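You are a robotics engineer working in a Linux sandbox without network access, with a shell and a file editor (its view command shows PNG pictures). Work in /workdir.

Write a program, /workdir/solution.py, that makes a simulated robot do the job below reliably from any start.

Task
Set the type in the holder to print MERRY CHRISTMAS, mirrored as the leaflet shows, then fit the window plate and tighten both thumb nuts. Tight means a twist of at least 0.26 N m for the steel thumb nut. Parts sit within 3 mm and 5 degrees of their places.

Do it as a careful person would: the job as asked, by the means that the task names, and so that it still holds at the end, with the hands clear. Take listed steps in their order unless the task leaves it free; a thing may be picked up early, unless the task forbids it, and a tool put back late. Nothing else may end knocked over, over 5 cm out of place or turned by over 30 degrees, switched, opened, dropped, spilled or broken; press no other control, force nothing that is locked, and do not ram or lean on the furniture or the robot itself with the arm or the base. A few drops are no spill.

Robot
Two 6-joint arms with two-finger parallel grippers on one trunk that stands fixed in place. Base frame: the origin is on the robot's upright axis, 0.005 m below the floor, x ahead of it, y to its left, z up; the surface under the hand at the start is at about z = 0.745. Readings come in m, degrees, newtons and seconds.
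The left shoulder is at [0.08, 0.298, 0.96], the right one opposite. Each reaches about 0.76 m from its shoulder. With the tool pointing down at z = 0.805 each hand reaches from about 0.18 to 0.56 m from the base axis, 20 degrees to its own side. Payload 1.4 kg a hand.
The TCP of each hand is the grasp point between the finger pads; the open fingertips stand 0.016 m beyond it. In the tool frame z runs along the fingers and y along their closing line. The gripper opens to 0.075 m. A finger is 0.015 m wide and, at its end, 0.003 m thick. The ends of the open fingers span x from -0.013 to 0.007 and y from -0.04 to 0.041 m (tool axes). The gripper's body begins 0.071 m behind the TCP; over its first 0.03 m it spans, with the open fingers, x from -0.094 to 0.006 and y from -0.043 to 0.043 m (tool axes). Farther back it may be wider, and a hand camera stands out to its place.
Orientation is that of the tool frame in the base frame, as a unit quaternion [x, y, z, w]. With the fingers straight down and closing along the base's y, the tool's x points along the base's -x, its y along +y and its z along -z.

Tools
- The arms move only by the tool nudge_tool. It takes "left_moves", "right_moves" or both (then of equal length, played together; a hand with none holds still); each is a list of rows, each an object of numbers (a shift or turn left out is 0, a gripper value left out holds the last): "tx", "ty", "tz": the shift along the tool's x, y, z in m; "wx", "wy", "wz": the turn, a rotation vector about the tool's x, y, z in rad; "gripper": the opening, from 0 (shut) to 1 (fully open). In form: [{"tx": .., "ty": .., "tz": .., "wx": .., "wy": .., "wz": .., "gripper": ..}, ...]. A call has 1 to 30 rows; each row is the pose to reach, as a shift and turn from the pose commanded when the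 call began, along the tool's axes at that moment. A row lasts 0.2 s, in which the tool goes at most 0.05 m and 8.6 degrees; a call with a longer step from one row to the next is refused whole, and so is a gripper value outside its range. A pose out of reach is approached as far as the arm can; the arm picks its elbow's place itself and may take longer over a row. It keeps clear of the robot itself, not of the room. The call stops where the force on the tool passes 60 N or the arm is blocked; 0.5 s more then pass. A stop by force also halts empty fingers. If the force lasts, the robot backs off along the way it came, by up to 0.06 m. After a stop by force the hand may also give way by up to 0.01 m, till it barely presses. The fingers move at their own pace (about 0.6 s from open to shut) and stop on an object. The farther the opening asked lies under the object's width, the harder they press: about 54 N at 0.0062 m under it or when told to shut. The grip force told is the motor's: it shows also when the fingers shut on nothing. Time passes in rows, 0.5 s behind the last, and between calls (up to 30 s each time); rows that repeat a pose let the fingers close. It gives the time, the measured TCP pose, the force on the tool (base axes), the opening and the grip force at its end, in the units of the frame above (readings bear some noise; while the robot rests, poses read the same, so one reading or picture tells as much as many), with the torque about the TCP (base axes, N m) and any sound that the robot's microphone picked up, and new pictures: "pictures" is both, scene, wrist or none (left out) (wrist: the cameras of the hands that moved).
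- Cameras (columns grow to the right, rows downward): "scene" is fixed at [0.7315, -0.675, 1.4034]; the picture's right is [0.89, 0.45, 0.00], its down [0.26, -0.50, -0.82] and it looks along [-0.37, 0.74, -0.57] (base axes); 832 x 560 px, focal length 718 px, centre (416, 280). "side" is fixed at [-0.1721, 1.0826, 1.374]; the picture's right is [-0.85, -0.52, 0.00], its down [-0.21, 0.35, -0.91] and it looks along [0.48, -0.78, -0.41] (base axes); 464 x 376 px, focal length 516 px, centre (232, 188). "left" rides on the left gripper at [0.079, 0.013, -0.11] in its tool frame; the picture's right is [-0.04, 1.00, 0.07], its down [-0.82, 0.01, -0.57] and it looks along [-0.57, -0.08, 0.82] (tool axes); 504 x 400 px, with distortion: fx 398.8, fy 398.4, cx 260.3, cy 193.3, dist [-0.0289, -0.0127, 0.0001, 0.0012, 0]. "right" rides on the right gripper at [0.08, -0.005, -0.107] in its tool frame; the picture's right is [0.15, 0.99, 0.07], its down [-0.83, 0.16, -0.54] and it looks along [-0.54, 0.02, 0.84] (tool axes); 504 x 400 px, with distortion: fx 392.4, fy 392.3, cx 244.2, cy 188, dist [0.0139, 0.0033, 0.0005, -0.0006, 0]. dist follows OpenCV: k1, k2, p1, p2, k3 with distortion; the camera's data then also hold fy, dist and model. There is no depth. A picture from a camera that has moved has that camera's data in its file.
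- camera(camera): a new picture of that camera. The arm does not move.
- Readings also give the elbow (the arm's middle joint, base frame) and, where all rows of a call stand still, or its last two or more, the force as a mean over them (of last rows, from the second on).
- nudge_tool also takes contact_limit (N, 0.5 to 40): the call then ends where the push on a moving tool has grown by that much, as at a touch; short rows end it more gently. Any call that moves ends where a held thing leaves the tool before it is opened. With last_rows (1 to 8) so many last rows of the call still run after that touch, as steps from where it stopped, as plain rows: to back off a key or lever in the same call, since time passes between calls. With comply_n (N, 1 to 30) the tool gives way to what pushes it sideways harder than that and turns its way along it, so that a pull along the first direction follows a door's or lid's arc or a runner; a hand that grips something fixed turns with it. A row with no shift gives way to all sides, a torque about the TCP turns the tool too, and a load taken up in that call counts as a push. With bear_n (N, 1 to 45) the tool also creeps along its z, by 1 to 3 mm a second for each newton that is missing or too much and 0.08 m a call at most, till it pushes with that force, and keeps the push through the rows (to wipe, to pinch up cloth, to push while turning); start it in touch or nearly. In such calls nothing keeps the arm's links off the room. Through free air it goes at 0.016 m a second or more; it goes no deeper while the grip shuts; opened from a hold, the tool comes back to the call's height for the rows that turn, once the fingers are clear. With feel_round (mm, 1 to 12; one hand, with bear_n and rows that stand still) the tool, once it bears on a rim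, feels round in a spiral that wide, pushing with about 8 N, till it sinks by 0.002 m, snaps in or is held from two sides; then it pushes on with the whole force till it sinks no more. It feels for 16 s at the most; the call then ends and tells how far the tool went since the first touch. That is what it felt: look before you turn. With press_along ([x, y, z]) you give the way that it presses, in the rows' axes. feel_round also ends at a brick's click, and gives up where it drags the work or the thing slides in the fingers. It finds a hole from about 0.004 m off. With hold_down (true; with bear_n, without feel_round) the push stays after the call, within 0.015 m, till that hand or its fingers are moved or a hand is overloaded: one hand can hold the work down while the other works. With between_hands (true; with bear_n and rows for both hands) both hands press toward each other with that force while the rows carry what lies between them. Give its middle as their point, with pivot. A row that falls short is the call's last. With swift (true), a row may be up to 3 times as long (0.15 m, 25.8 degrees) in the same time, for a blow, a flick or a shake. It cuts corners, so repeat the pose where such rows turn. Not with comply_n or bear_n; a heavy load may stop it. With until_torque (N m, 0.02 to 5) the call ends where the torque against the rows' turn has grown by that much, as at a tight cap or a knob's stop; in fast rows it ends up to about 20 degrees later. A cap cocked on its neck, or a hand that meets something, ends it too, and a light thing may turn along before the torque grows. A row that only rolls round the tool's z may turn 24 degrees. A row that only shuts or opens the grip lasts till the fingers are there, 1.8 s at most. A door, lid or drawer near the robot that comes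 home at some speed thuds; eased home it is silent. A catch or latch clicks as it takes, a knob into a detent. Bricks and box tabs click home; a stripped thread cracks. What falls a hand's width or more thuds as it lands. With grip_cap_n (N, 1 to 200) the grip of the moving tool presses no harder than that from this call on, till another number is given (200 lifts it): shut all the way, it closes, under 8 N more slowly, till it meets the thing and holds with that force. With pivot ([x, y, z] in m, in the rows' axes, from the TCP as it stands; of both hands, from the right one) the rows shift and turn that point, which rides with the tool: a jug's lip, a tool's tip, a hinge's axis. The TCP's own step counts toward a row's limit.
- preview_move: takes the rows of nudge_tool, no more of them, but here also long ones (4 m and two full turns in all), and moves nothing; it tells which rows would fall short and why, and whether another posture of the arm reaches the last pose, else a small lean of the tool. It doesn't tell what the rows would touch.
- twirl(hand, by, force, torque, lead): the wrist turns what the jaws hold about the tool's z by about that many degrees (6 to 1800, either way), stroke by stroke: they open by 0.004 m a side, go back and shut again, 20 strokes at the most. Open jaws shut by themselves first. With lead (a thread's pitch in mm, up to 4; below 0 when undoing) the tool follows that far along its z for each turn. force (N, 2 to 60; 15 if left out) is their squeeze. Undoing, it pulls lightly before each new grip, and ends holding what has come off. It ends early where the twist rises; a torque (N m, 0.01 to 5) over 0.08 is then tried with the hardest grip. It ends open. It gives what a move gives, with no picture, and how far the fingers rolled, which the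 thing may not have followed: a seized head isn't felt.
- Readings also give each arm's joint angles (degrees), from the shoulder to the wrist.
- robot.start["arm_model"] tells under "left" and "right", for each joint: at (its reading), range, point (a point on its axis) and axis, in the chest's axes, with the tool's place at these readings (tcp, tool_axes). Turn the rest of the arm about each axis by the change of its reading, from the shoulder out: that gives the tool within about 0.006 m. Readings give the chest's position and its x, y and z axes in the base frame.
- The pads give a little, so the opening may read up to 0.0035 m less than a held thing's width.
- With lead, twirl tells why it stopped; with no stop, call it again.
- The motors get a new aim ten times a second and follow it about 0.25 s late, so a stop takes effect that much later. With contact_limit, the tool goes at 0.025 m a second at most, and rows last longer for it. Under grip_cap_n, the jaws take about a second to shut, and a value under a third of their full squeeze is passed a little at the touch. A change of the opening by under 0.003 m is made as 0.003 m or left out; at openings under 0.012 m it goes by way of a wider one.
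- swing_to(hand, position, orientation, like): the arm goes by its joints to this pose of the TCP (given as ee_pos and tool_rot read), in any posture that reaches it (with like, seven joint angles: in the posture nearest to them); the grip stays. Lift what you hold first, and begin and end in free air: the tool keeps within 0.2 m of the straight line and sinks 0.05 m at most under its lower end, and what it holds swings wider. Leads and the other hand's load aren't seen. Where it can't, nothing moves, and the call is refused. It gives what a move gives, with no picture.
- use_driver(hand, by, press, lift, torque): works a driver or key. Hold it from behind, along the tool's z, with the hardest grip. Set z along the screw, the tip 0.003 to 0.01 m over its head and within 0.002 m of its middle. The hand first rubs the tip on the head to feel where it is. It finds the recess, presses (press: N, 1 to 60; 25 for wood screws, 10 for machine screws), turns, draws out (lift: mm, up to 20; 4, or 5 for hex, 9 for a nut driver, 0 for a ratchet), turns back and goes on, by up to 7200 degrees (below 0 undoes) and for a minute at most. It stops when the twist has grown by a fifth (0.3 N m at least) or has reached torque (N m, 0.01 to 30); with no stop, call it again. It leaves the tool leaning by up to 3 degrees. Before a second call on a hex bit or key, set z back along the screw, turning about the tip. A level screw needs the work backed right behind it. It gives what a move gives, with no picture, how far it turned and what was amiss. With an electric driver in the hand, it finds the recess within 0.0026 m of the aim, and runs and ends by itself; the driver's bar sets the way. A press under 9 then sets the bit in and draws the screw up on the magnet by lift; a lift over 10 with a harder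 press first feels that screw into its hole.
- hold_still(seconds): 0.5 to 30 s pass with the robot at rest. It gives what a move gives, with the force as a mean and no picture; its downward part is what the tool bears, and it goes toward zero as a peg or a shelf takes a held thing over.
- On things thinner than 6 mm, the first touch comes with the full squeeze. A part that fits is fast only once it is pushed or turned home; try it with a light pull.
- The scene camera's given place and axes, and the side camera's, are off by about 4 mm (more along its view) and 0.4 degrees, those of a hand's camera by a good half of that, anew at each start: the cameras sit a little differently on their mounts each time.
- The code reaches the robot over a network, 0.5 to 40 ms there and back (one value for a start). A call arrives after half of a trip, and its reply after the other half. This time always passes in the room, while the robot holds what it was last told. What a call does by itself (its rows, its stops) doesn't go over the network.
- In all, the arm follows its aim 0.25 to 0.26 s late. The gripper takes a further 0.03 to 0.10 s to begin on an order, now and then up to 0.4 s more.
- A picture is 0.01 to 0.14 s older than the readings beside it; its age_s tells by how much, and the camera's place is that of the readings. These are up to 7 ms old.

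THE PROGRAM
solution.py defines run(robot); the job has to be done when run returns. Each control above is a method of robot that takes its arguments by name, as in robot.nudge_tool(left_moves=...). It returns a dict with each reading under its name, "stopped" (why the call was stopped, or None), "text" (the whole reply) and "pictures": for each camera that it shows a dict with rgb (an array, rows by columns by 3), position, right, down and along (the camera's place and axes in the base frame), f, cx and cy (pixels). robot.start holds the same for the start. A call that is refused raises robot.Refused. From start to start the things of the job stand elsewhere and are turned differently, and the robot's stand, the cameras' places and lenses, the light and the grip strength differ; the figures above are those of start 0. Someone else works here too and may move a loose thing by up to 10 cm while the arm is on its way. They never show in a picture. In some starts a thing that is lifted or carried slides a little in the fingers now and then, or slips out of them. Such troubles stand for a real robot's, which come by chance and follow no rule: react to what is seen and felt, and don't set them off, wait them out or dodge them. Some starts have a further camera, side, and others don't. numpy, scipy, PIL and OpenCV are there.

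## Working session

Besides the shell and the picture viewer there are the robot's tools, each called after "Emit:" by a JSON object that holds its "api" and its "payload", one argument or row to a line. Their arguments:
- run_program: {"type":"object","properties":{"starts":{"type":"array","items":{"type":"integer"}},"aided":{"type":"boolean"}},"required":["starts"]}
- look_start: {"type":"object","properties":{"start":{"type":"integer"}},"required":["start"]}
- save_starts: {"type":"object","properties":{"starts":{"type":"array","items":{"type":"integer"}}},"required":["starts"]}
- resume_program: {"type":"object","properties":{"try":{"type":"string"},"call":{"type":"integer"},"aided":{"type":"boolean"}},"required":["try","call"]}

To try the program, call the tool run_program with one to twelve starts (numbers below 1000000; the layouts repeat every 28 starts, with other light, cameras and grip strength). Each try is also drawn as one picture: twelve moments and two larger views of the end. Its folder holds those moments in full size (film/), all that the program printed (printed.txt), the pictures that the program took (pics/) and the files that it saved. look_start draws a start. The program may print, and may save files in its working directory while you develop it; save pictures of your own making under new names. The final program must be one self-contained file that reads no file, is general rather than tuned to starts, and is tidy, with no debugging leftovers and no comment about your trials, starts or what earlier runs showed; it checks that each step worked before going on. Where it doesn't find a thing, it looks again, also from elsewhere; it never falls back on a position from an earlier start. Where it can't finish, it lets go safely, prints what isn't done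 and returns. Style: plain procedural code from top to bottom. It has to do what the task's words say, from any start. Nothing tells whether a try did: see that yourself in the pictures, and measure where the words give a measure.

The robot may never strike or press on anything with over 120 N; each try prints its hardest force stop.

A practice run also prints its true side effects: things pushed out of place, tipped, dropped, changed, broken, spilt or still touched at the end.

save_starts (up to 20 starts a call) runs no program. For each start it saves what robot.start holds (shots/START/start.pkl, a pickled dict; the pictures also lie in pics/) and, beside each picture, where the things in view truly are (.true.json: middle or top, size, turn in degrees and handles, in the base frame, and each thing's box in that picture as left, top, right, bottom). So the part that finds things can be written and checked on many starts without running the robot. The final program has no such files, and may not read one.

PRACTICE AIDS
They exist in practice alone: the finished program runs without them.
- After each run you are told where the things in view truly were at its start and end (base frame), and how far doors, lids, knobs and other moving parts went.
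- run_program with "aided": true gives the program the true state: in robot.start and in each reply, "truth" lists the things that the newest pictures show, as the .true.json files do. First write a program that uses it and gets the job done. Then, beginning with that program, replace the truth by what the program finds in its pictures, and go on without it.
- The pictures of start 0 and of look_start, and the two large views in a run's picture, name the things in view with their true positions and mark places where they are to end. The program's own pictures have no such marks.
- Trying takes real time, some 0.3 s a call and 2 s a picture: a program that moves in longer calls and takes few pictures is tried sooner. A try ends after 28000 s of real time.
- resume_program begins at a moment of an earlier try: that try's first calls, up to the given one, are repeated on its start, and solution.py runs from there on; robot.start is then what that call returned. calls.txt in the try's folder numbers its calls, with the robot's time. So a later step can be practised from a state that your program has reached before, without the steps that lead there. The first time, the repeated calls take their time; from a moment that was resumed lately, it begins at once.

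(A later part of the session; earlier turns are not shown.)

```bash
cd /workdir && cat src/f_calibrate.py src/g_recognise.py
```

```text
# ---------------------------------------------------------------- calibrating the arms on the holder

def viewpoints(hand, point, distances, leans, yaws):
    """Tool poses within reach that show the point in the free upper part of the picture, with their joint angles."""
    arm = arms[hand]
    line = sight_lines(dict(arm["optics"], pose=arm["camera"]), (252, 90))[0]
    azimuth = np.arctan2(*(point - SHOULDER[hand])[1::-1])
    distance, lean, yaw = np.array(list(itertools.product(distances, leans, yaws))).T
    seen = arm["camera"][:3, 3] + distance[:, None] * line / norm(line)
    poses = shift(*point) @ spin(2, azimuth) @ spin(1, -lean) @ spin(2, yaw - azimuth) @ spin(1, np.pi) @ shift(*-seen.T)
    q, room = readings_for(hand, poses)
    good = (room > 4 * DEG) & (q[:, 2] > -58 * DEG) & (lowest(hand, poses) > MAT_TOP + 0.055) & (poses[:, 0, 3] > 0.17)
    return poses[good], q[good]


def holder_by_colour(view):
    """Roughly where a wooden oblong lies on the green mat, and how well (0 to 1) it stands out."""
    grid = level_grid((0.22, -0.42), (0.8, 0.42), MAT_TOP + 0.015, 0.004)
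    pixels = project(view, grid)
    free, tint = sample(view["free"], pixels), redness(sample(view["rgb"], pixels))
    greenest = np.percentile(tint, 5)
    wood, mat = free * (tint > greenest + 0.22), free * (tint < greenest + 0.12)
    patch, best = level_grid((-0.18, -0.18), (0.181, 0.181), 0, 0.004), (0, None)
    for yaw, unit in itertools.product(np.arange(-135, -44, 3) * DEG, np.array([0.92, 1, 1.08, 1.16]) * MM):
        beyond = (np.abs(apply(spin(2, -yaw), patch))[..., :2] / unit - [131, 46]).max(2)
        inside, ring = np.float32(beyond < 0), np.float32((beyond > 0) & (beyond < 16))
        score = cv2.filter2D(wood, -1, inside / inside.sum()) * cv2.filter2D(mat, -1, ring / ring.sum())
        if score.max() >= best[0]:
            x, y, _ = grid.reshape(-1, 3)[score.argmax()]
            best = (score.max(), shift(x, y, MAT_TOP + HOLDER_HEIGHT * world["unit"]) @ spin(2, yaw))
    return best


def fit_holder(view, shape, guess, covers=()):
    """Fit the holder in one view near a guess. Gives the merit, the pose and its information matrix."""
    shifts, trials = square_shifts(0.014, 0.002), []
    sparse, spread = dict(shape, edges=shape["edges"][::3]), np.repeat((0.02, 0.08), 3)
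    for yaw in (0, -3 * DEG, 3 * DEG):
        start = guess @ spin(2, yaw)
        for pose in (start, shift(*shifts[merits([view], sparse, start, shifts, covers).argmax()]) @ start):
            pose = fit([view], sparse, pose, spread, (14, 9, 6, 4), covers)[0]
            slides = np.arange(-0.07, 0.07, 0.001)[:, None] * pose[:3, 0]
            pose = shift(*slides[merits([view], shape, pose, slides, covers).argmax()]) @ pose
            pose, information = fit([view], shape, pose, spread, (4, 2.5, 1.5), covers)
            trials.append((merit([view], shape, pose, covers), pose, information + np.diag(spread ** -2)))
        score, pose, information = max(trials, key=lambda trial: trial[0])
        if score > 0.6:
            break
    dbg("sight", score, offset(pose, guess) / np.repeat((MM, DEG), 3))
    return score, pose, information


def sight_holder(view, guess):
    """The holder's pose as seen from a camera, for the calibration, or None."""
    score, pose, information = fit_holder(view, holder_shape(world["unit"]), guess)
    if score < 0.53:
        return None
    scatter = 3 * inv(information) + np.diag(np.repeat((0.5 * MM, 0.08 * DEG), 3) ** 2)
    seen = inv(view["pose"]) @ pose
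    seen[:3, 3] /= world["unit"]
    return {"hand": view["hand"], "links": view["links"], "seen": seen, "weight": inv(np.linalg.cholesky(scatter))}


def adjust_arms():
    """Find the arms' and cameras' errors and the holder's place and size that explain all sightings of it."""
    hands = [hand for hand in HANDS if any(sighting["hand"] == hand for sighting in world["sightings"])]
    data = {hand: [np.array([sighting[key] for sighting in world["sightings"] if sighting["hand"] == hand])
                   for key in ("links", "seen", "weight")] for hand in hands}
    start = world["holder"]["pose"]

    def misfit(x):
        world["unit"] = unit = (1.03 + 0.05 * x[3]) * MM
        holder = shift(*start[:2, 3] + 0.1 * x[:2], MAT_TOP + HOLDER_HEIGHT * unit) @ spin(2, heading(start) + x[2])
        world["holder"]["pose"], misses = holder, [x]
        for hand, own in zip(hands, x[4:].reshape(-1, 24)):
            arm, (links, seen, weight) = arms[hand], data[hand]
            arm["errors"] = own[:18] * ERROR_SPREAD
            arm["camera"] = displaced(arm["mount"], own[18:] * MOUNT_SPREAD)
            camera = true_pose(hand, links, arm["errors"]) @ arm["camera"]
            places = (camera @ (seen[:, :, 3:] * [[unit], [unit], [unit], [1]]))[:, :3, 0] - holder[:3, 3]
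            turns = turn_vector((camera @ seen)[:, :3, :3] @ holder[:3, :3].T)
            miss = (weight @ np.c_[places, turns][..., None])[..., 0]
            misses.append((miss / (1 + (miss ** 2).sum(1, keepdims=True) / 25) ** 0.25).ravel())
        return np.concatenate(misses)

    misses = misfit(least_squares(misfit, np.zeros(4 + 24 * len(hands)), method="lm", ftol=1e-3).x)
    return norm(misses[4 + 24 * len(hands):].reshape(-1, 6), axis=1)


def find_holder(hand):
    """Look about for the holder with an arm that is not calibrated yet."""
    known = [world["holder"]["pose"][:2, 3]] if "holder" in world else []
    for x, y in known + [(0.53, 0), (0.53, -0.15), (0.53, 0.15), (0.43, 0), (0.63, 0)]:
        aim = np.array([x, y, MAT_TOP])
        for distance in (0.4, 0.34):
            poses, _ = viewpoints(hand, aim, [distance], np.arange(10, 51, 10) * DEG, [0])
            if not len(poses):
                break
            travel(hand, poses[0], FULL_OPENING)
            view = look(hand)
            score, guess = holder_by_colour(view)
            dbg("colour", score, guess[:2, 3], heading(guess) / DEG)
            sighting = score > 0.5 and sight_holder(view, guess)
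            if sighting:
                world.setdefault("holder", {"kind": "holder", "pose": guess})
                return sighting
            if score < 0.1:
                break
            aim = guess[:3, 3]
    raise Unfinished("the type holder was not found")


def calibrate(hand):
    """Look at the holder from postures that differ as much as possible."""
    work_with(hand)
    world["sightings"].append(find_holder(hand))
    adjust_arms()
    holder = world["holder"]
    poses, joints = viewpoints(hand, holder["pose"][:3, 3], (0.23, 0.3, 0.38), np.arange(-10, 41, 10) * DEG,
                               heading(holder["pose"]) + np.arange(-10, 191, 20) * DEG)
    safe = (lowest(hand, poses) > TRAVEL_HEIGHT) & (poses[:, 0, 3] < holder["pose"][0, 3] + 0.03)
    poses, joints = poses[safe], joints[safe] * [3, 1, 1, 1.5, 2, 1]
    chosen = [joints[:, 5].argmin()]
    for _ in range(8):
        chosen.append(norm(joints[:, None] - joints[chosen], axis=2).min(1).argmax())
    for view in tour(hand, poses[chosen]):
        sighting = sight_holder(view, holder["pose"])
        if sighting:
            world["sightings"].append(sighting)
            misses = adjust_arms()
    dbg("calibrated", hand, misses, world["unit"] / MM, "\n", arms[hand]["errors"][:3] / MM, arms[hand]["errors"][3:12] / DEG, offset(arms[hand]["camera"], arms[hand]["mount"]) / np.repeat((MM, DEG), 3))


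# ---------------------------------------------------------------- recognising things

def shows(view, place, size=0.014):
    return sample(view["free"], project(view, place + CORNERS * size)).min() > 0.99


def best_views(views, place, count):
    def quality(view):
        line = view["pose"][:3, 3] - place
        return line[2] / norm(line) ** 2.5 * (1 if shows(view, place) else 0.3)
    return sorted((view for view in views if shows(view, place, 0.004)), key=quality)[::-1][:count]


def evened(rows):
    rows = rows - rows.mean(-1, keepdims=True)
    return rows / (norm(rows, axis=-1, keepdims=True) + 1e-6)


DISC = np.hypot(*np.mgrid[-8:9, -8:9]) < 8.6


@functools.cache
def face_patterns():
    """Every type face at every turn of 6 degrees, one pixel to the unit, rows along x."""
    names, patterns = list(itertools.product(FACES, np.arange(0, 360, 6) * DEG)), []
    soft = {sign: cv2.GaussianBlur(np.float32(ink(sign)), (0, 0), 8) for sign in FACES}
    for sign, yaw in names:
        patterns.append(-sample(soft[sign], apply(spin(2, -yaw), level_grid((-8, -8), (9, 9), 0, 1.0)[DISC])[:, :2] * 10 + 100))
    return names, evened(np.array(patterns))


def read_face(view, frame, reach):
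    """The type face that fits best near the origin of a frame, in its xy plane: likeness, sign and block pose."""
    unit, (names, patterns) = world["unit"], face_patterns()
    size = round(reach / unit) + 8
    grid = level_grid((-size, -size), (size + 1, size + 1), 0, 1.0) * unit
    windows = sliding_window_view(sample(view["rgb"], project(view, apply(frame, grid)))[..., 0], DISC.shape)[..., DISC]
    contrast = np.minimum(windows.std(-1) / (0.13 * windows.mean(-1) + 1), 1)
    likeness = (evened(windows) * contrast[..., None]).reshape(-1, DISC.sum()) @ patterns.T
    where, which = np.unravel_index(likeness.argmax(), likeness.shape)
    (x, y, _), (sign, yaw) = grid[8:-8, 8:-8].reshape(-1, 3)[where], names[which]
    return likeness.max(), sign, frame @ shift(x, y, -FACE_HEIGHT * unit) @ spin(2, yaw)


def search_outline(views, shape, poses, reach, step=MM):
    """Try each pose at all level shifts within reach. Gives (merit, best shifted pose) for each, the best first."""
    centre, reach, rim = apply(poses[0], shape["middle"]), round(reach / step), round((shape["radius"] + 0.024) / step)
    grid = centre + level_grid([-reach - rim] * 2, [reach + rim + 1] * 2, 0, 1.0) * step
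    angles = np.arange(12) * 15 * DEG
    totals, counts = np.zeros((len(poses), 2 * reach + 1, 2 * reach + 1)), np.full(len(poses), 15)
    for view in views:
        eye, pixels = view["pose"][:3, 3], project(view, grid)
        maps = edge_merit(view, pixels, np.c_[np.cos(angles), np.sin(angles)][:, None, None], False)
        windows = sliding_window_view(maps, totals.shape[1:], axis=(1, 2))
        for k, pose in enumerate(poses):
            points, _, normals = edge_pixels(view, in_sight(view, shape, pose), pose)
            level = eye + (points - eye) * ((centre[2] - eye[2]) / (points[:, 2:] - eye[2]))
            row, column = np.clip(np.round((level - centre)[:, :2] / step).astype(int) + rim, 0, 2 * rim).T
            direction = np.round(np.arctan2(normals[:, 1], normals[:, 0]) / angles[1]).astype(int) % 12
            totals[k] += cv2.dilate(windows[direction, row, column].sum(0), np.ones((3, 3)))
            counts[k] += len(points)
    shifts = square_shifts(reach * step, step)
    found = [(total.max() / count, shift(*shifts[cv2.blur(total, (3, 3)).argmax()]) @ pose)
             for total, count, pose in zip(totals, counts, poses)]
    return sorted(found, key=lambda one: -one[0])


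def refine(views, thing, tilt=0.003, covers=()):
    """Fit a thing that rests on the table in several views, which may disagree by a few millimetres."""
    shape, pose, shifts = thing["shape"], thing["pose"], square_shifts(0.003, 0.00075)
    for reaches in ((3, 2), (2, 1.5)):
        own = np.array([shifts[merits([view], shape, pose, shifts, covers).argmax()] for view in views])
        pose, shifts = shift(*own.mean(0)) @ pose, square_shifts(0.0006, 0.0003)
        views = [dict(view, pose=shift(*own.mean(0) - move) @ view["pose"]) for view, move in zip(views, own)]
        pose = fit(views, shape, pose, (0.005, 0.005, 0.0002 + tilt / 100, tilt, tilt, 0.1), reaches, covers)[0]
    return dict(thing, pose=pose, merit=merit(views, shape, pose, covers))


def slopes_at(place, angles):
    """The ways a thing may rest at a place, as turn and floor height: level or, at the mat's edge, leaning."""
    if abs(off_mat(place)) > 0.028:
        return [(np.eye(4), floor_at(place))]
    outward = (off_mat(place + MM * np.eye(3)) - off_mat(place)) / MM
    return [(np.eye(4), MAT_TOP), (np.eye(4), TABLE_TOP)] + \
        [(pose_of(np.zeros(3), turn(np.cross(UP, outward) * angle * DEG)), TABLE_TOP) for angle in angles]


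def standing_block(views, place, reach):
    """The standing or leaning block that is best borne out near a place (or None), and whether it is beyond doubt."""
    guesses = []
    for slope, floor in slopes_at(place, (24,)):
        top = floor + world["unit"] * (FACE_HEIGHT if slope[2, 2] == 1 else 31)
        readings = [read_face(view, shift(place[0], place[1], top) @ slope, reach) for view in views]
        for sign in {sign for likeness, sign, _ in readings if likeness > 0.74}:
            likeness, _, pose = max((reading for reading in readings if reading[1] == sign), key=lambda one: one[0])
            for yaw in np.arange(3 if sign == "*" else 1) * 60 * DEG:
                block = refine(views, thing_of("block", pose @ spin(2, yaw), sign), 0.003 if slope[2, 2] == 1 else 0.1)
                guesses.append((block["merit"] + likeness + 0.1 * (sign == "*"), block))
    score, block = max((guess for guess in guesses if not overlaps(guess[1])), key=lambda one: one[0], default=(0, None))
    dbg("   standing", score, block and (block["sign"], round(block["merit"], 2)))
    return block if score > 1.2 else None, score > 1.44


def best_resting(views, kind, lies, place, reach):
    """The thing of a kind that is best borne out near a place, lying in one of the given ways."""
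    shape, tilt = thing_of(kind, None)["shape"], 0.1 if abs(off_mat(place)) < 0.028 else 0.003
    poses = [resting(shape, slope @ lie, place, floor) for slope, floor in slopes_at(place, (20,)) for lie in lies]
    guesses = [refine(views, thing_of(kind, pose), tilt)
               for _, pose in search_outline(views, shape, poses, reach)[:3]]
    return max(guesses, key=lambda thing: thing["merit"])


def identify(views, place, reach):
    """The block or nut that close views show near a place, or None."""
    block, sure = standing_block(views, place, reach)
    if sure:
        return block
    nut = best_resting(views, "nut", [np.eye(4)], place, reach)
    dbg("   nut", nut["merit"])
    if nut["merit"] > 0.65 and not overlaps(nut):
        return nut
    yaws = spin(2, np.arange(0, 360, 12) * DEG)
    guesses = [best_resting(views, "block", lies, place, reach)
               for lies in (yaws[:15], yaws @ spin(1, 90 * DEG), yaws @ spin(0, 98 * DEG))]
    dbg("   lying", np.array([guess["merit"] for guess in guesses]))
    guesses.append(dict(nut, merit=nut["merit"] - 0.1))
    if block:
        guesses[0] = dict(block, merit=max(block["merit"], guesses[0]["merit"]) + 0.03)
    return max((one for one in guesses if one["merit"] > 0.4 and not overlaps(one)), key=lambda one: one["merit"], default=None)


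def overhead(views, grid, picture_of, share):
    """For each grid point, the value that this share of the views that show it stay under."""
    layers = []
    for view in views:
        lines, pixels = view["pose"][:3, 3] - grid, project(view, grid)
        good = (sample(view["free"], pixels) > 0.99) & (norm(lines, axis=-1) < 1.9 * lines[..., 2])
        layers.append(np.where(good, sample(picture_of(view), pixels), np.inf))
    layers = np.sort(layers, axis=0)
    rank = (share * (np.isfinite(layers).sum(0) - 1)).astype(int)
    return np.nan_to_num(np.take_along_axis(layers, rank[None], 0)[0], posinf=np.nan)


def largest_oblong(mask, grid):
    """Pose (x along the long side, toward the robot's right) and half size of the largest patch of a mask."""
    outlines = cv2.findContours(cv2.morphologyEx(np.uint8(mask), cv2.MORPH_OPEN, np.ones((3, 3))),
                                cv2.RETR_EXTERNAL, cv2.CHAIN_APPROX_NONE)[0]
    if not outlines:
        raise Unfinished("the mat was not found")
    column, row = max(outlines, key=cv2.contourArea)[:, 0].T
    (x, y), size, angle = cv2.minAreaRect(np.float32(grid[row, column, :2] / MM))
    yaw = wrap((angle + 90 * (size[0] > size[1])) * DEG, np.pi) - np.pi / 2
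    return shift(x * MM, y * MM, grid[0, 0, 2]) @ spin(2, yaw), np.sort(size)[::-1] * MM / 2


def mat_coloured(views, grid):
    tint = overhead(views, grid, lambda view: redness(view["rgb"]), 0.5)
    green, other = np.nanpercentile(tint, (10, 70))
    return tint < 0.6 * green + 0.4 * other


def find_mat(views):
    """The mat, and the stretch of its far edge behind which the leaflet stands."""
    grid = level_grid((0.2, -0.65), (0.9, 0.65), MAT_TOP, 0.003)
    world["mat"], world["mat size"] = largest_oblong(mat_coloured(views, grid), grid)
    along = np.arange(-0.4, 0.4, 0.005)
    strip = apply(world["mat"], level_grid((-0.4, 0.025), (0.4, 0.06), 0, 0.005) + [0, world["mat size"][1], 0])
    blue = np.nan_to_num(overhead(views, strip, lambda view: view["rgb"][..., 2] / (view["rgb"][..., 1] + 10), 0.5)).max(1)
    white = along[cv2.medianBlur(np.float32(blue), 5)[:, 0] > 0.87 * np.percentile(blue, 90)]
    world["leaflet"] = (white.min() - 0.01, white.max() + 0.01) if len(white) else (-0.4, 0.4)


def find_plate(views):
    """The dark plate, lying on its battens or anywhere else."""
    unit, grid = world["unit"], level_grid((0.15, -0.55), (0.85, 0.55), MAT_TOP + 0.01, 0.004)
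    light = overhead(views, grid, lambda view: view["rgb"].max(2) / np.median(view["rgb"][:150].max(2)), 0.5)
    dark = np.float32((light < 0.6) & ~mat_coloured(views, grid) & in_work_area(grid))
    patch, shape, spots = level_grid((-0.16, -0.16), (0.161, 0.161), 0, 0.004), plate_shape(unit), []
    for yaw in np.arange(0, 180, 4) * DEG:
        x, y, _ = np.abs(apply(spin(2, -yaw), patch)).transpose(2, 0, 1) / unit
        inside, ring = (x < 98) & (y < 40) | (x < 134) & (y < 17), (x < 160) & (y < 65)
        score = cv2.filter2D(dark, -1, inside / inside.sum() - ring / ring.sum()) * (grid[..., 0] > 0.25)
        spots.append((score.max(), shift(*grid.reshape(-1, 3)[score.argmax()]) @ spin(2, yaw)))
    guess = max(spots, key=lambda spot: spot[0])[1]
    views = sorted(views, key=lambda view: -len(in_sight(view, shape, guess)) / norm((view["pose"] - guess)[:3, 3]) ** 2)[:6]
    spread = (0.01, 0.01, 0.005, 0.03, 0.03, 0.1)
    poses = [fit(views, shape, guess @ spin(2, yaw), spread, (10, 6, 4, 3, 2))[0] for yaw in (0, np.pi)]
    plates = [dict(thing_of("plate", pose), merit=merit(views, shape, pose)) for pose in poses]
    return max(plates, key=lambda plate: plate["merit"])


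def in_work_area(points):
    along, across, _ = np.moveaxis(apply(inv(world["mat"]), points), -1, 0)
    half_length, half_depth = world["mat size"]
    at_leaflet = (along > world["leaflet"][0]) & (along < world["leaflet"][1])
    return (np.abs(along) < half_length + 0.17) & (across > -half_depth - 0.22) & (points[..., 0] > 0.16) \
        & (across < half_depth + np.where(at_leaflet, 0.008, 0.1))


def clutter(view):
    """Where a picture has edges of several directions close together; the mat's fine lines do not count."""
    red = np.log(cv2.GaussianBlur(cv2.morphologyEx(view["rgb"][..., 0], cv2.MORPH_OPEN, np.ones((4, 4))), (0, 0), 1) + 40)
    du, dv = cv2.Sobel(red, -1, 1, 0) / 8, cv2.Sobel(red, -1, 0, 1) / 8
    size = np.hypot(du, dv) + 1e-6
    weight = np.clip(size / 0.01 - 0.7, 0, 2) * view["free"] / size ** 2
    uu, uv, vv = (cv2.GaussianBlur(a * b * weight, (0, 0), 7) for a, b in ((du, du), (du, dv), (dv, dv)))
    return (uu + vv) / 2 - np.hypot((uu - vv) / 2, uv)


def box_distances(points, thing):
    """How far points are from a thing (below 0: inside it)."""
    local, nearest = apply(inv(thing["pose"]), points), np.inf
    for low, high in thing["shape"]["boxes"]:
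        beyond = np.maximum(low - local, local - high)
        nearest = np.minimum(nearest, norm(np.maximum(beyond, 0), axis=-1) + np.minimum(beyond.max(-1), 0))
    return nearest


def overlaps(thing):
    return any(box_distances(middle_of(thing), other) < 0.006 for other in world["things"])


def past_things(view):
    """The view without the parts in which known things are."""
    free = view["free"].copy()
    for thing in world["things"]:
        if apply(inv(view["pose"]), middle_of(thing))[2] > 0.05:
            blot(free, project(view, apply(thing["pose"], thing["shape"]["corners"])))
    return dict(view, free=free)


def unexplained_places(views, low, high):
    """Places between two corners where something small lies that is not among the known things, the likeliest first."""
    grid = level_grid(low, high, MAT_TOP + 0.012, 0.004)
    busy = np.nan_to_num(overhead([past_things(view) for view in views], grid, clutter, 0.3)) * in_work_area(grid)
    busy = cv2.GaussianBlur(busy, (0, 0), 1.5)
    peaks = (busy > 0.07) & (busy == cv2.dilate(busy, np.ones((9, 9))))
    dbg("  busy", np.sort(busy[peaks])[::-1])
    return grid[peaks][np.argsort(-busy[peaks])]
```

```bash
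cd /workdir && cat src/h_survey.py src/i_plan.py src/j_handle.py
```

```text
# ---------------------------------------------------------------- surveying the table

def covering_poses(targets, distance, times):
    """Tool poses of each hand from which every target point is seen so many times."""
    options = []
    for hand in HANDS:
        arm = arms[hand]
        free = cv2.erode(past_fingers(hand, FULL_OPENING), np.ones((33, 33)))
        own = targets[targets[:, 1] * SIDE[hand] > -0.05]
        for aim in own[::1 + len(own) // 60]:
            for pose in viewpoints(hand, aim, [distance], np.arange(0, 31, 10) * DEG, np.arange(-90, 91, 45) * DEG)[0]:
                camera = pose @ arm["camera"]
                lines = camera[:3, 3] - targets
                shown = (sample(free, project(dict(arm["optics"], pose=camera), targets)) > 0.99) \
                    & (norm(lines, axis=1) < np.minimum(1.3 * distance, 1.6 * lines[:, 2]))
                if pose[0, 3] < world["back"] - 0.13:
                    options.append((hand, pose, camera[:3, 3], shown))
    chosen, need = {hand: [] for hand in HANDS}, np.full(len(targets), times)
    while options:
        hand, pose, eye, shown = max(options, key=lambda option: (need[option[3]] ** 2).sum())
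        if (need[shown] ** 2).sum() < 1 + len(targets) / 100:
            break
        chosen[hand].append(pose)
        need = np.maximum(need - shown, 0)
        options = [option for option in options if norm(option[2] - eye) > 0.05]
    return chosen


def tour(hand, poses):
    """Take a picture from each of the poses, the nearest first."""
    poses = list(poses)
    while poses:
        work_with(hand)
        poses.sort(key=lambda pose: -norm(offset(pose, tool(hand)) * np.repeat((3, 1), 3)))
        travel(hand, poses.pop(), FULL_OPENING)
        yield look(hand)


def close_views(points, count, hand=None):
    """Pictures of a place, or of several points, from near by: the first from above, the others from other sides."""
    points = np.atleast_2d(points)
    place = points.mean(0)
    hand = hand or ("left" if place[1] > 0 else "right")
    poses, _ = viewpoints(hand, place, (0.2, 0.24, 0.28), np.arange(-10, 41, 10) * DEG, np.arange(-150, 151, 15) * DEG)
    poses = poses[leaflet_room(hand_places(hand, poses, FULL_OPENING)).min(1) > 0.02]
    if not len(poses):
        return []
    cameras, free = poses @ arms[hand]["camera"], cv2.erode(past_fingers(hand, FULL_OPENING), np.ones((21, 21)))
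    shown = np.array([sample(free, project(dict(arms[hand]["optics"], pose=camera), points)).mean() for camera in cameras])
    lines = cameras[:, :3, 3] - place
    distance = norm(lines, axis=1)
    lines /= distance[:, None]
    quality = lines[:, 2] - 2 * distance + 2 * shown
    chosen = [quality.argmax()]
    while len(chosen) < count:
        chosen.append((quality + norm(lines[:, None] - lines[chosen], axis=2).min(1).clip(0, 0.6)).argmax())
    return list(tour(hand, poses[chosen]))


def things_of(kind):
    return [thing for thing in world["things"] if thing["kind"] == kind]


def seated_things():
    return [thing for thing in world["things"] if "seat" in thing]


def loose_things(kinds=("block", "nut")):
    return [thing for thing in world["things"] if thing["kind"] in kinds and "seat" not in thing]


def forget(thing):
    world["things"] = [other for other in world["things"] if other is not thing]


def all_found():
    return len(things_of("block")) >= len("".join(ROWS)) and len(things_of("nut")) >= 2


def search(views, low, high):
    """Add the things between two corners to the known ones, looking closer where the views leave doubt."""
    for _ in range(2):
        for place in unexplained_places(views, low, high):
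            block, sure = standing_block(best_views(views, place, 3), place, 0.016)
            world["things"] += [block] if sure else []
    for place in unexplained_places(views, low, high)[:14]:
        if not all_found() and all(box_distances(place, thing) > 0.008 for thing in world["things"]):
            near = close_views(place, 3)
            thing = near and identify(near, place, 0.028)
            dbg("  inspected", place / MM, thing and (thing["kind"], thing["sign"], thing["merit"]))
            world["things"] += [thing] if thing else []


def views_of_area(low, high):
    targets = level_grid(low, high, MAT_TOP + 0.01, 0.04).reshape(-1, 3)
    poses = covering_poses(targets, 0.31, 2)
    return [view for hand in HANDS[::-1] for view in tour(hand, poses[hand])]


def find_again(thing):
    """Look for a block, a nut or the plate that is not as expected: first where it should be, then round about."""
    place = middle_of(thing) * [1, 1, 0] + [0, 0, MAT_TOP + 0.012]
    reach = 0.12 + thing["shape"]["radius"]
    low, high = np.maximum(place[:2] - reach, (0.18, -0.6)), np.minimum(place[:2] + reach, (0.85, 0.6))
    if thing["kind"] == "plate":
        thing.update(find_plate(views_of_area(low, high)))
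        return
    forget(thing)
    views = close_views(place, 3)
    found = views and identify(views, place, 0.028)
    dbg("  again", place / MM, found and (found["kind"], found["sign"], found["merit"], middle_of(found)))
    if found:
        world["things"].append(found)
    else:
        search(views + views_of_area(low, high), low, high)


def find_all_again():
    """Forget where the loose blocks and nuts are, and look over the whole table for them."""
    dbg("FIND ALL AGAIN")
    for thing in loose_things():
        forget(thing)
    search(views_of_area((0.18, -0.56), (world["back"] + 0.03, 0.561)), (0.16, -0.6), (0.85, 0.6))


def survey():
    """Look over the whole table and note where everything lies."""
    world["back"] = world["holder"]["pose"][0, 3] + 0.19
    world["holder"] = thing_of("holder", world["holder"]["pose"])
    views = views_of_area((0.18, -0.52), (world["back"] + 0.03, 0.521))
    find_mat(views)
    world["plate"] = find_plate(views)
    world["things"] = [world["holder"], world["plate"], thing_of("battens", world["plate"]["pose"])]
    search(views, (0.16, -0.56), (0.85, 0.56))


# ---------------------------------------------------------------- choosing grips and places

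def leaflet_room(points):
    """How far points are from the leaflet, which leans away behind the mat."""
    along, across, up = np.moveaxis(apply(inv(world["mat"]), points), -1, 0)
    before = (world["mat size"][1] + 0.008 - across) * np.sin(60 * DEG) + (up + 0.008) * np.cos(60 * DEG)
    return np.max([before, world["leaflet"][0] + 0.01 - along, along - world["leaflet"][1] + 0.01], axis=0)


def clearance(points, ignored=()):
    """How near (up to 0.02 m) the points come to the leaflet or to a thing that is not ignored."""
    room, points = min(leaflet_room(points).min(), 0.02), points[points[:, 2] < MAT_TOP + 0.07]
    for thing in world["things"]:
        near = points[norm(points - middle_of(thing), axis=1) < thing["shape"]["radius"] + 0.02]
        if len(near) and not any(thing is other for other in ignored):
            room = min(room, box_distances(near, thing).min())
    return room


def hand_room(hand, pose, width, ignored=()):
    """The hand's clearance at a pose. The fingers' ends may come down to the floor, the rest of it nearly."""
    points = hand_places(hand, pose, width)
    upper = points[norm(points - apply(pose, TIP), axis=1) > 0.06]
    height = (upper[:, 2] - floor_at(upper)).min()
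    return min(clearance(points, ignored), height + 0.006) if height > -0.002 else -1


def strain(hand, poses):
    """How awkward tool poses are for the arm: 0 when easy, infinite when out of reach or too near the robot."""
    q, room = readings_for(hand, poses, 1)
    cost = np.maximum(1 - room / (15 * DEG), 0) + np.maximum(-q[..., 2] - 40 * DEG, 0) + (q[..., 5] / (150 * DEG)) ** 2
    ahead = poses[..., 0, :] @ np.c_[[-0.044, 0, -0.24, 1], [-0.044, 0, -0.1, 1], arms[hand]["camera"][:, 3]]
    free = (ahead > [0.21, 0.2, 0.2]).all(-1) & (poses[..., 1, 3] * SIDE[hand] > -0.2)
    return np.where(free & (room > 1.5 * DEG), cost, np.inf)


def grip_pose(point, closing, pitch, twist=0.0):
    """The tool pose that closes along a direction with the fingers' ends 4 mm beyond a point."""
    ahead = np.cross(closing, UP)
    ahead = ahead / norm(ahead)
    return pose_of(point, np.c_[ahead, closing, np.cross(ahead, closing)]) @ tool_pose((0, 0, 0), twist, pitch) \
        @ shift(0, 0, 0.004 - TIP[2])


def is_lying(block):
    return block["pose"][2, 2] < 0.7


def carrying_grips(thing):
    """Ways to take a block or nut: tool pose, the thing's width between the pads, and a cost.

    The last few lean as far as the camera lets them and stop short, for things at the very end of the reach."""
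    pose, unit, grips = thing["pose"], world["unit"], []
    leans = [(pitch * DEG, 0) for pitch in (*range(-30, 51, 5), 53, 56)] + [(56 * DEG, 0.003), (56 * DEG, 0.006)]
    if thing["kind"] == "nut":
        ways = [(spin(2, yaw * DEG)[:3, 1], 0, 2 * NUT_RADIUS) for yaw in range(0, 360, 6)]
    else:
        ways = [(side * pose[:3, axis], twist * DEG, width + 13 * abs(np.sin(twist * DEG)))
                for axis, width in ((0, 17), (1, 18.8)) if abs(pose[2, axis]) < 0.6
                for side in (1, -1) for twist in range(-48, 49, 12)]
        ways += [(side * pose[:3, 2], twist * DEG, 33) for side in (1, -1) for twist in range(-42, 43, 12) if is_lying(thing)]
    for pitch, short in leans:
        if thing["kind"] == "nut":
            point = pose[:3, 3] + [0, 0, 0.0055 + 0.004 * abs(np.sin(pitch))]
        else:
            point = apply(pose, (0, 0, 16 * unit)) + [0, 0, 0.002 + short * (not is_lying(thing))]
        for closing, twist, width in ways:
            grips.append((shift(*short * np.cross(UP, closing)) @ grip_pose(point, closing, pitch, twist), width * unit,
                          0.7 * abs(pitch) + 6 * abs(twist) + 3 * abs(closing[2]) + 500 * short))
    return grips


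def setting_grips(block):
    """Grips on the upper part of a block's front and back; the fingers lean so that they flare alike to both sides."""
    pose, unit = block["pose"], world["unit"]
    return [(pose @ grip_pose((-side * 0.0013, 0, 24.5 * unit), (0, side, 0), pitch * DEG), 18.8 * unit, abs(pitch - 20) / 8)
            for side in (1, -1) for pitch in (20, 15, 25)]


def squared(hold):
    """How a block sits in the hand once the pads have centred it and turned it parallel to themselves."""
    axis = np.abs(hold[1, :3]).argmax()
    normal = hold[:3, axis] * np.sign(hold[1, axis])
    hinge = np.cross(normal, (0, 1, 0))
    axes = turn(hinge * np.arccos(min(normal[1], 1)) / (norm(hinge) + 1e-9)) @ hold[:3, :3]
    middle = np.array([0, 0, 14 * world["unit"]])
    return pose_of(apply(hold, middle) * [1, 0, 1] - axes @ middle, axes)


def reachable_grips(grips, hands):
    """Those of the grips that a hand can get to, the best first: cost, hand, tool pose and width."""
    options = []
    for hand in hands if grips else ():
        for (pose, width, cost), awkward in zip(grips, strain(hand, np.array([one[0] for one in grips]))):
            if np.isfinite(awkward):
                options.append((cost + awkward, hand, pose, width))
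    return sorted(options, key=lambda option: option[0])


def plan_move(thing, grips, goals, costs=0.0, hands=HANDS, ignored=()):
    """The best of the grips with which a hand can bring the thing to one of the goal poses, or None."""
    best, ignored, effort = {"cost": np.inf}, [thing, *ignored], 0
    for cost, hand, pose, width in reachable_grips(grips, hands) if len(goals) else ():
        if cost >= best["cost"] or effort > 40:
            break
        room = hand_room(hand, pose, width + GAPE, ignored)
        cost += max(0.008 - room, 0) * 500
        if room < -0.002 or cost >= best["cost"]:
            continue
        hold = inv(pose) @ thing["pose"]
        tools = goals @ inv(squared(hold) if thing["kind"] == "block" else hold)
        total, effort = cost + costs + strain(hand, tools), effort + 1
        total[lowest(hand, tools, width + GAPE) < floor_at(goals[:, :3, 3]) - 0.003] = np.inf
        for k in np.argsort(total)[:60]:
            if total[k] < best["cost"] and hand_room(hand, tools[k], width + GAPE, ignored + seated_things()) > 0.004:
                best = {"hand": hand, "grip": inv(hold), "width": width, "cost": total[k], "goal": goals[k]}
    return best if "goal" in best else None


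def free_spots(thing, count=10):
    """Level places with room around them, in easy reach of a hand, and a cost for each."""
    grid = level_grid((0.26, -0.5), (0.52, 0.501), 0, 0.02).reshape(-1, 3)
    grid[:, 2] = floor_at(grid)
    across = apply(inv(world["mat"]), grid)[:, 1]
    grid = grid[(np.abs(off_mat(grid)) > 0.026) & (across > -world["mat size"][1] - 0.17) & in_work_area(grid)]
    others = [other for other in world["things"] + world["reserved"] if other is not thing]
    room = np.min([box_distances(grid + [0, 0, 0.008], other) for other in others], axis=0)
    spots, costs = [], []
    for hand in HANDS:
        radius = norm((grid - SHOULDER[hand])[:, :2], axis=1)
        cost = np.maximum(0.07 - room, 0) * 60 + np.maximum(np.abs(radius - 0.33) - 0.07, 0) * 8 + 100 * (room < 0.035)
        for _ in range(count):
            spots.append(grid[cost.argmin()])
            costs.append(cost.min())
            cost[norm(grid - spots[-1], axis=1) < 0.05] = np.inf
    return np.array(spots), np.array(costs)


def spot_poses(thing, attitude):
    """Poses of a thing on the free spots, in an attitude that is turned any way about the upright; and their costs."""
    spots, costs = free_spots(thing)
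    turned = [resting(thing["shape"], spin(2, yaw * DEG) @ attitude, np.zeros(3), 0) for yaw in range(0, 360, 20)]
    return (shift(*spots.T)[:, None] @ np.array(turned)).reshape(-1, 4, 4), np.repeat(costs, len(turned))


def handy_poses(thing, attitude, grips):
    """Those poses on free spots at which a hand can use its one of the grips; and their costs."""
    poses, costs = spot_poses(thing, attitude)
    ease = np.full(len(poses), np.inf)
    for hand, (pose, width, _) in grips:
        tools = poses @ inv(thing["pose"]) @ pose
        for k, cost in enumerate(strain(hand, tools)):
            if cost < ease[k] and hand_room(hand, tools[k], width + GAPE, [thing]) > 0.006:
                ease[k] = cost
    costs = costs + 2 * ease
    return poses[costs < 50], costs[costs < 50]


# ---------------------------------------------------------------- taking and putting down

def refit(view, thing, spread, reach, axes=np.eye(3), turns=(np.eye(4),)):
    """Find a thing in one view near where it should be. Gives its merit and pose."""
    shape, pose, covers = whole_shape(thing), thing["pose"], covers_for(thing)
    sparse = dict(shape, edges=shape["edges"][::1 + len(shape["edges"]) // 400])
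    line = middle_of(thing) - view["pose"][:3, 3]
    across = np.cross(line, view["pose"][:3, 1])
    plane = np.array([across, np.cross(line, across), line])
    shifts, trials = square_shifts(reach, 0.001) @ (plane / norm(plane, axis=1)[:, None]), []
    if thing["kind"] == "nut":
        spread = (*spread[:2], 0.0002, 0.01, 0.01, 0.01)
    for start in shift(*middle_of(thing)) @ turns @ shift(*-middle_of(thing)) @ pose:
        start = shift(*shifts[merits([view], sparse, start, shifts, covers).argmax()]) @ start
        found = fit([view], shape, start, spread, (4, 2.5, 1.5), covers, axes, pose)[0]
        trials.append((merit([view], shape, found, covers), found))
    return max(trials, key=lambda trial: trial[0])


def glide(hand, goal, pace=0.008, width=None):
    """Move in a straight line, by so much in a row."""
    start = tool(hand)
    step = offset(goal, start)
    rows = 2 + int(norm(step * np.repeat((1, 0.12), 3)) / pace)
    shares = np.sin(np.linspace(0, np.pi / 2, rows + 1)[1:]) ** 1.5
    path = readings_for(hand, np.array([displaced(start, step * share) for share in shares]))[0]
    return follow(hand, np.clip(path, *JOINT_RANGE), width)


def above(pose, height):
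    return shift(0, 0, height) @ pose


def held_pose(hand):
    return tool(hand) @ arms[hand]["hold"]


def see_held(hand):
    """Measure how the held thing sits in the hand. Gives the view, or None if the thing is not made out."""
    arm, thing, pose = arms[hand], arms[hand]["held"], tool(hand)
    if not thing:
        return None
    view, thing["pose"] = look(hand), held_pose(hand)
    scale = {"block": 8, "nut": 0, "plate": 2}[thing["kind"]] * DEG
    for angles in ((0, -1, 1), (0, -2, 2, -3.5, 3.5)):
        turns = [pose_of(np.zeros(3), turn(pose[:3, 1] * angle * scale)) for angle in angles]
        score, found = refit(view, thing, (0.003, 0.002, 0.003, 0.02, 0.1 * angles[-1], 0.02), 0.01, pose[:3, :3], turns)
        if score > 0.42:
            break
    dbg("  held", score, offset(inv(pose) @ found, arm["hold"]) / np.repeat((MM, DEG), 3))
    if score < 0.33:
        return None
    thing["pose"], arm["hold"] = found, inv(pose) @ found
    return view


def relocate(thing, pose):
    """Note a thing's new pose; what sits in the holder goes with it."""
    thing["pose"] = pose
    for other in seated_things() if thing is world["holder"] else ():
        other["pose"] = pose @ other["seat"]


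def confirm(view, thing, reach=0.01):
    """Tell whether the view shows a resting thing about where it should be, and note where exactly."""
    small = thing["kind"] in ("block", "nut")
    spread = (0.003, 0.003, 0.002, 0.02, 0.02, 0.1) if small else (0.005, 0.005, 0.001, 0.005, 0.005, 0.05)
    score, pose = refit(view, thing, spread, reach, turns=spin(2, np.array([0, -1, 1]) * (8 if small else 2) * DEG))
    dbg("  confirm", thing["kind"], score, offset(pose, thing["pose"]) / np.repeat((MM, DEG), 3))
    if score > 0.38:
        relocate(thing, pose)
    return score > 0.38


def close_on(thing, plan, force=25):
    """Grip a thing as planned, after a last look at it. Tells whether that worked; if not, the hand is clear again."""
    hand, arm = plan["hand"], arms[plan["hand"]]
    travel(hand, above(thing["pose"] @ plan["grip"], 0.04), FULL_OPENING)
    if not confirm(look(hand), thing):
        return False
    pose = thing["pose"] @ plan["grip"]
    glide(hand, above(pose, 0.024), width=plan["width"] + GAPE)
    glide(hand, pose)
    steer(hand, pose, (0.001, 0.0014, 2 * DEG, 1.5 * DEG), tries=2, touching=thing["kind"] == "plate")
    hold = inv(tool(hand)) @ thing["pose"]
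    arm["hold"] = squared(hold) if thing["kind"] == "block" else hold
    width = grip(hand, 0, force)
    dbg("  gripped", width / MM, plan["width"] / MM)
    if 0.3 * plan["width"] < width < plan["width"] + 0.002:
        return True
    let_go(hand, max(GAPE, plan["width"] + GAPE - width))
    return False


def let_go(hand, gape=GAPE):
    pose, arms[hand]["held"] = tool(hand), None
    grip(hand, arms[hand]["width"] + gape)
    glide(hand, above(pose, 0.045), 0.012)


def take(thing, plan):
    """Pick a thing up as planned. Tells whether the hand then holds it."""
    hand = plan["hand"]
    dbg("TAKE", thing["kind"], thing["sign"], middle_of(thing) / MM, hand, plan["cost"], "to", plan["goal"][:3, 3] / MM, "lean", np.arccos(-(thing["pose"] @ plan["grip"])[2, 2].clip(-1, 1)) / DEG)
    work_with(hand)
    if not close_on(thing, plan, 200 if thing["kind"] == "plate" else 25):
        return False
    arms[hand]["held"] = thing
    glide(hand, above(tool(hand), 0.045), 0.012)
    return bool(arms[hand]["held"])


def carry(hand, goal):
    """Carry the held thing to a pose in the air. Tells whether it is still in the hand."""
    thing = arms[hand]["held"]
    if thing:
        travel(hand, goal @ inv(arms[hand]["hold"]))
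        thing["pose"] = held_pose(hand)
    return bool(arms[hand]["held"])


def put_down(hand, goal):
    """Set the held thing down. Tells whether it is then seen there."""
    thing = arms[hand]["held"]
    if not carry(hand, above(goal, 0.03)):
        return False
    see_held(hand)
    glide(hand, above(goal, -0.001) @ inv(arms[hand]["hold"]), 0.006)
    let_go(hand)
    if goal[2, 2] > 0.9:
        foot = apply(goal, thing["shape"]["corners"])[:, 2].min()
        goal = shift(*goal[:2, 3], foot) @ spin(2, heading(goal))
    thing["pose"] = goal
    return confirm(look(hand), thing)


def over_holder(hand):
    """The held thing's pose in the holder's frame."""
    return inv(world["holder"]["pose"]) @ held_pose(hand)


def tool_for(hand, seat):
    """The tool pose that gives the held thing this pose in the holder's frame."""
    return world["holder"]["pose"] @ seat @ inv(arms[hand]["hold"])


def line_up(hand, seat, slack, point=(0, 0, 0), **options):
    """Steer the held thing to a pose in the holder's frame; the slack holds for a point of the thing."""
    return steer(hand, tool_for(hand, seat), slack, apply(arms[hand]["hold"], point), **options)


def sinks(hand, seat, point=(0, 0, 0)):
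    """Lower the held thing gently to a pose in the holder's frame. Tells whether its point gets that low."""
    glide(hand, tool_for(hand, seat), 0.003)
    miss = apply(over_holder(hand), point) - apply(seat, point)
    dbg("  sinks", miss / MM)
    return miss[2] < 0.0023 and bool(arms[hand]["held"])


def rise_to(hand, height, point=(0, 0, 0)):
    """Lift the held thing straight up till its point is so high above the holder."""
    glide(hand, above(tool(hand), height - apply(over_holder(hand), point)[2]), 0.006)
```

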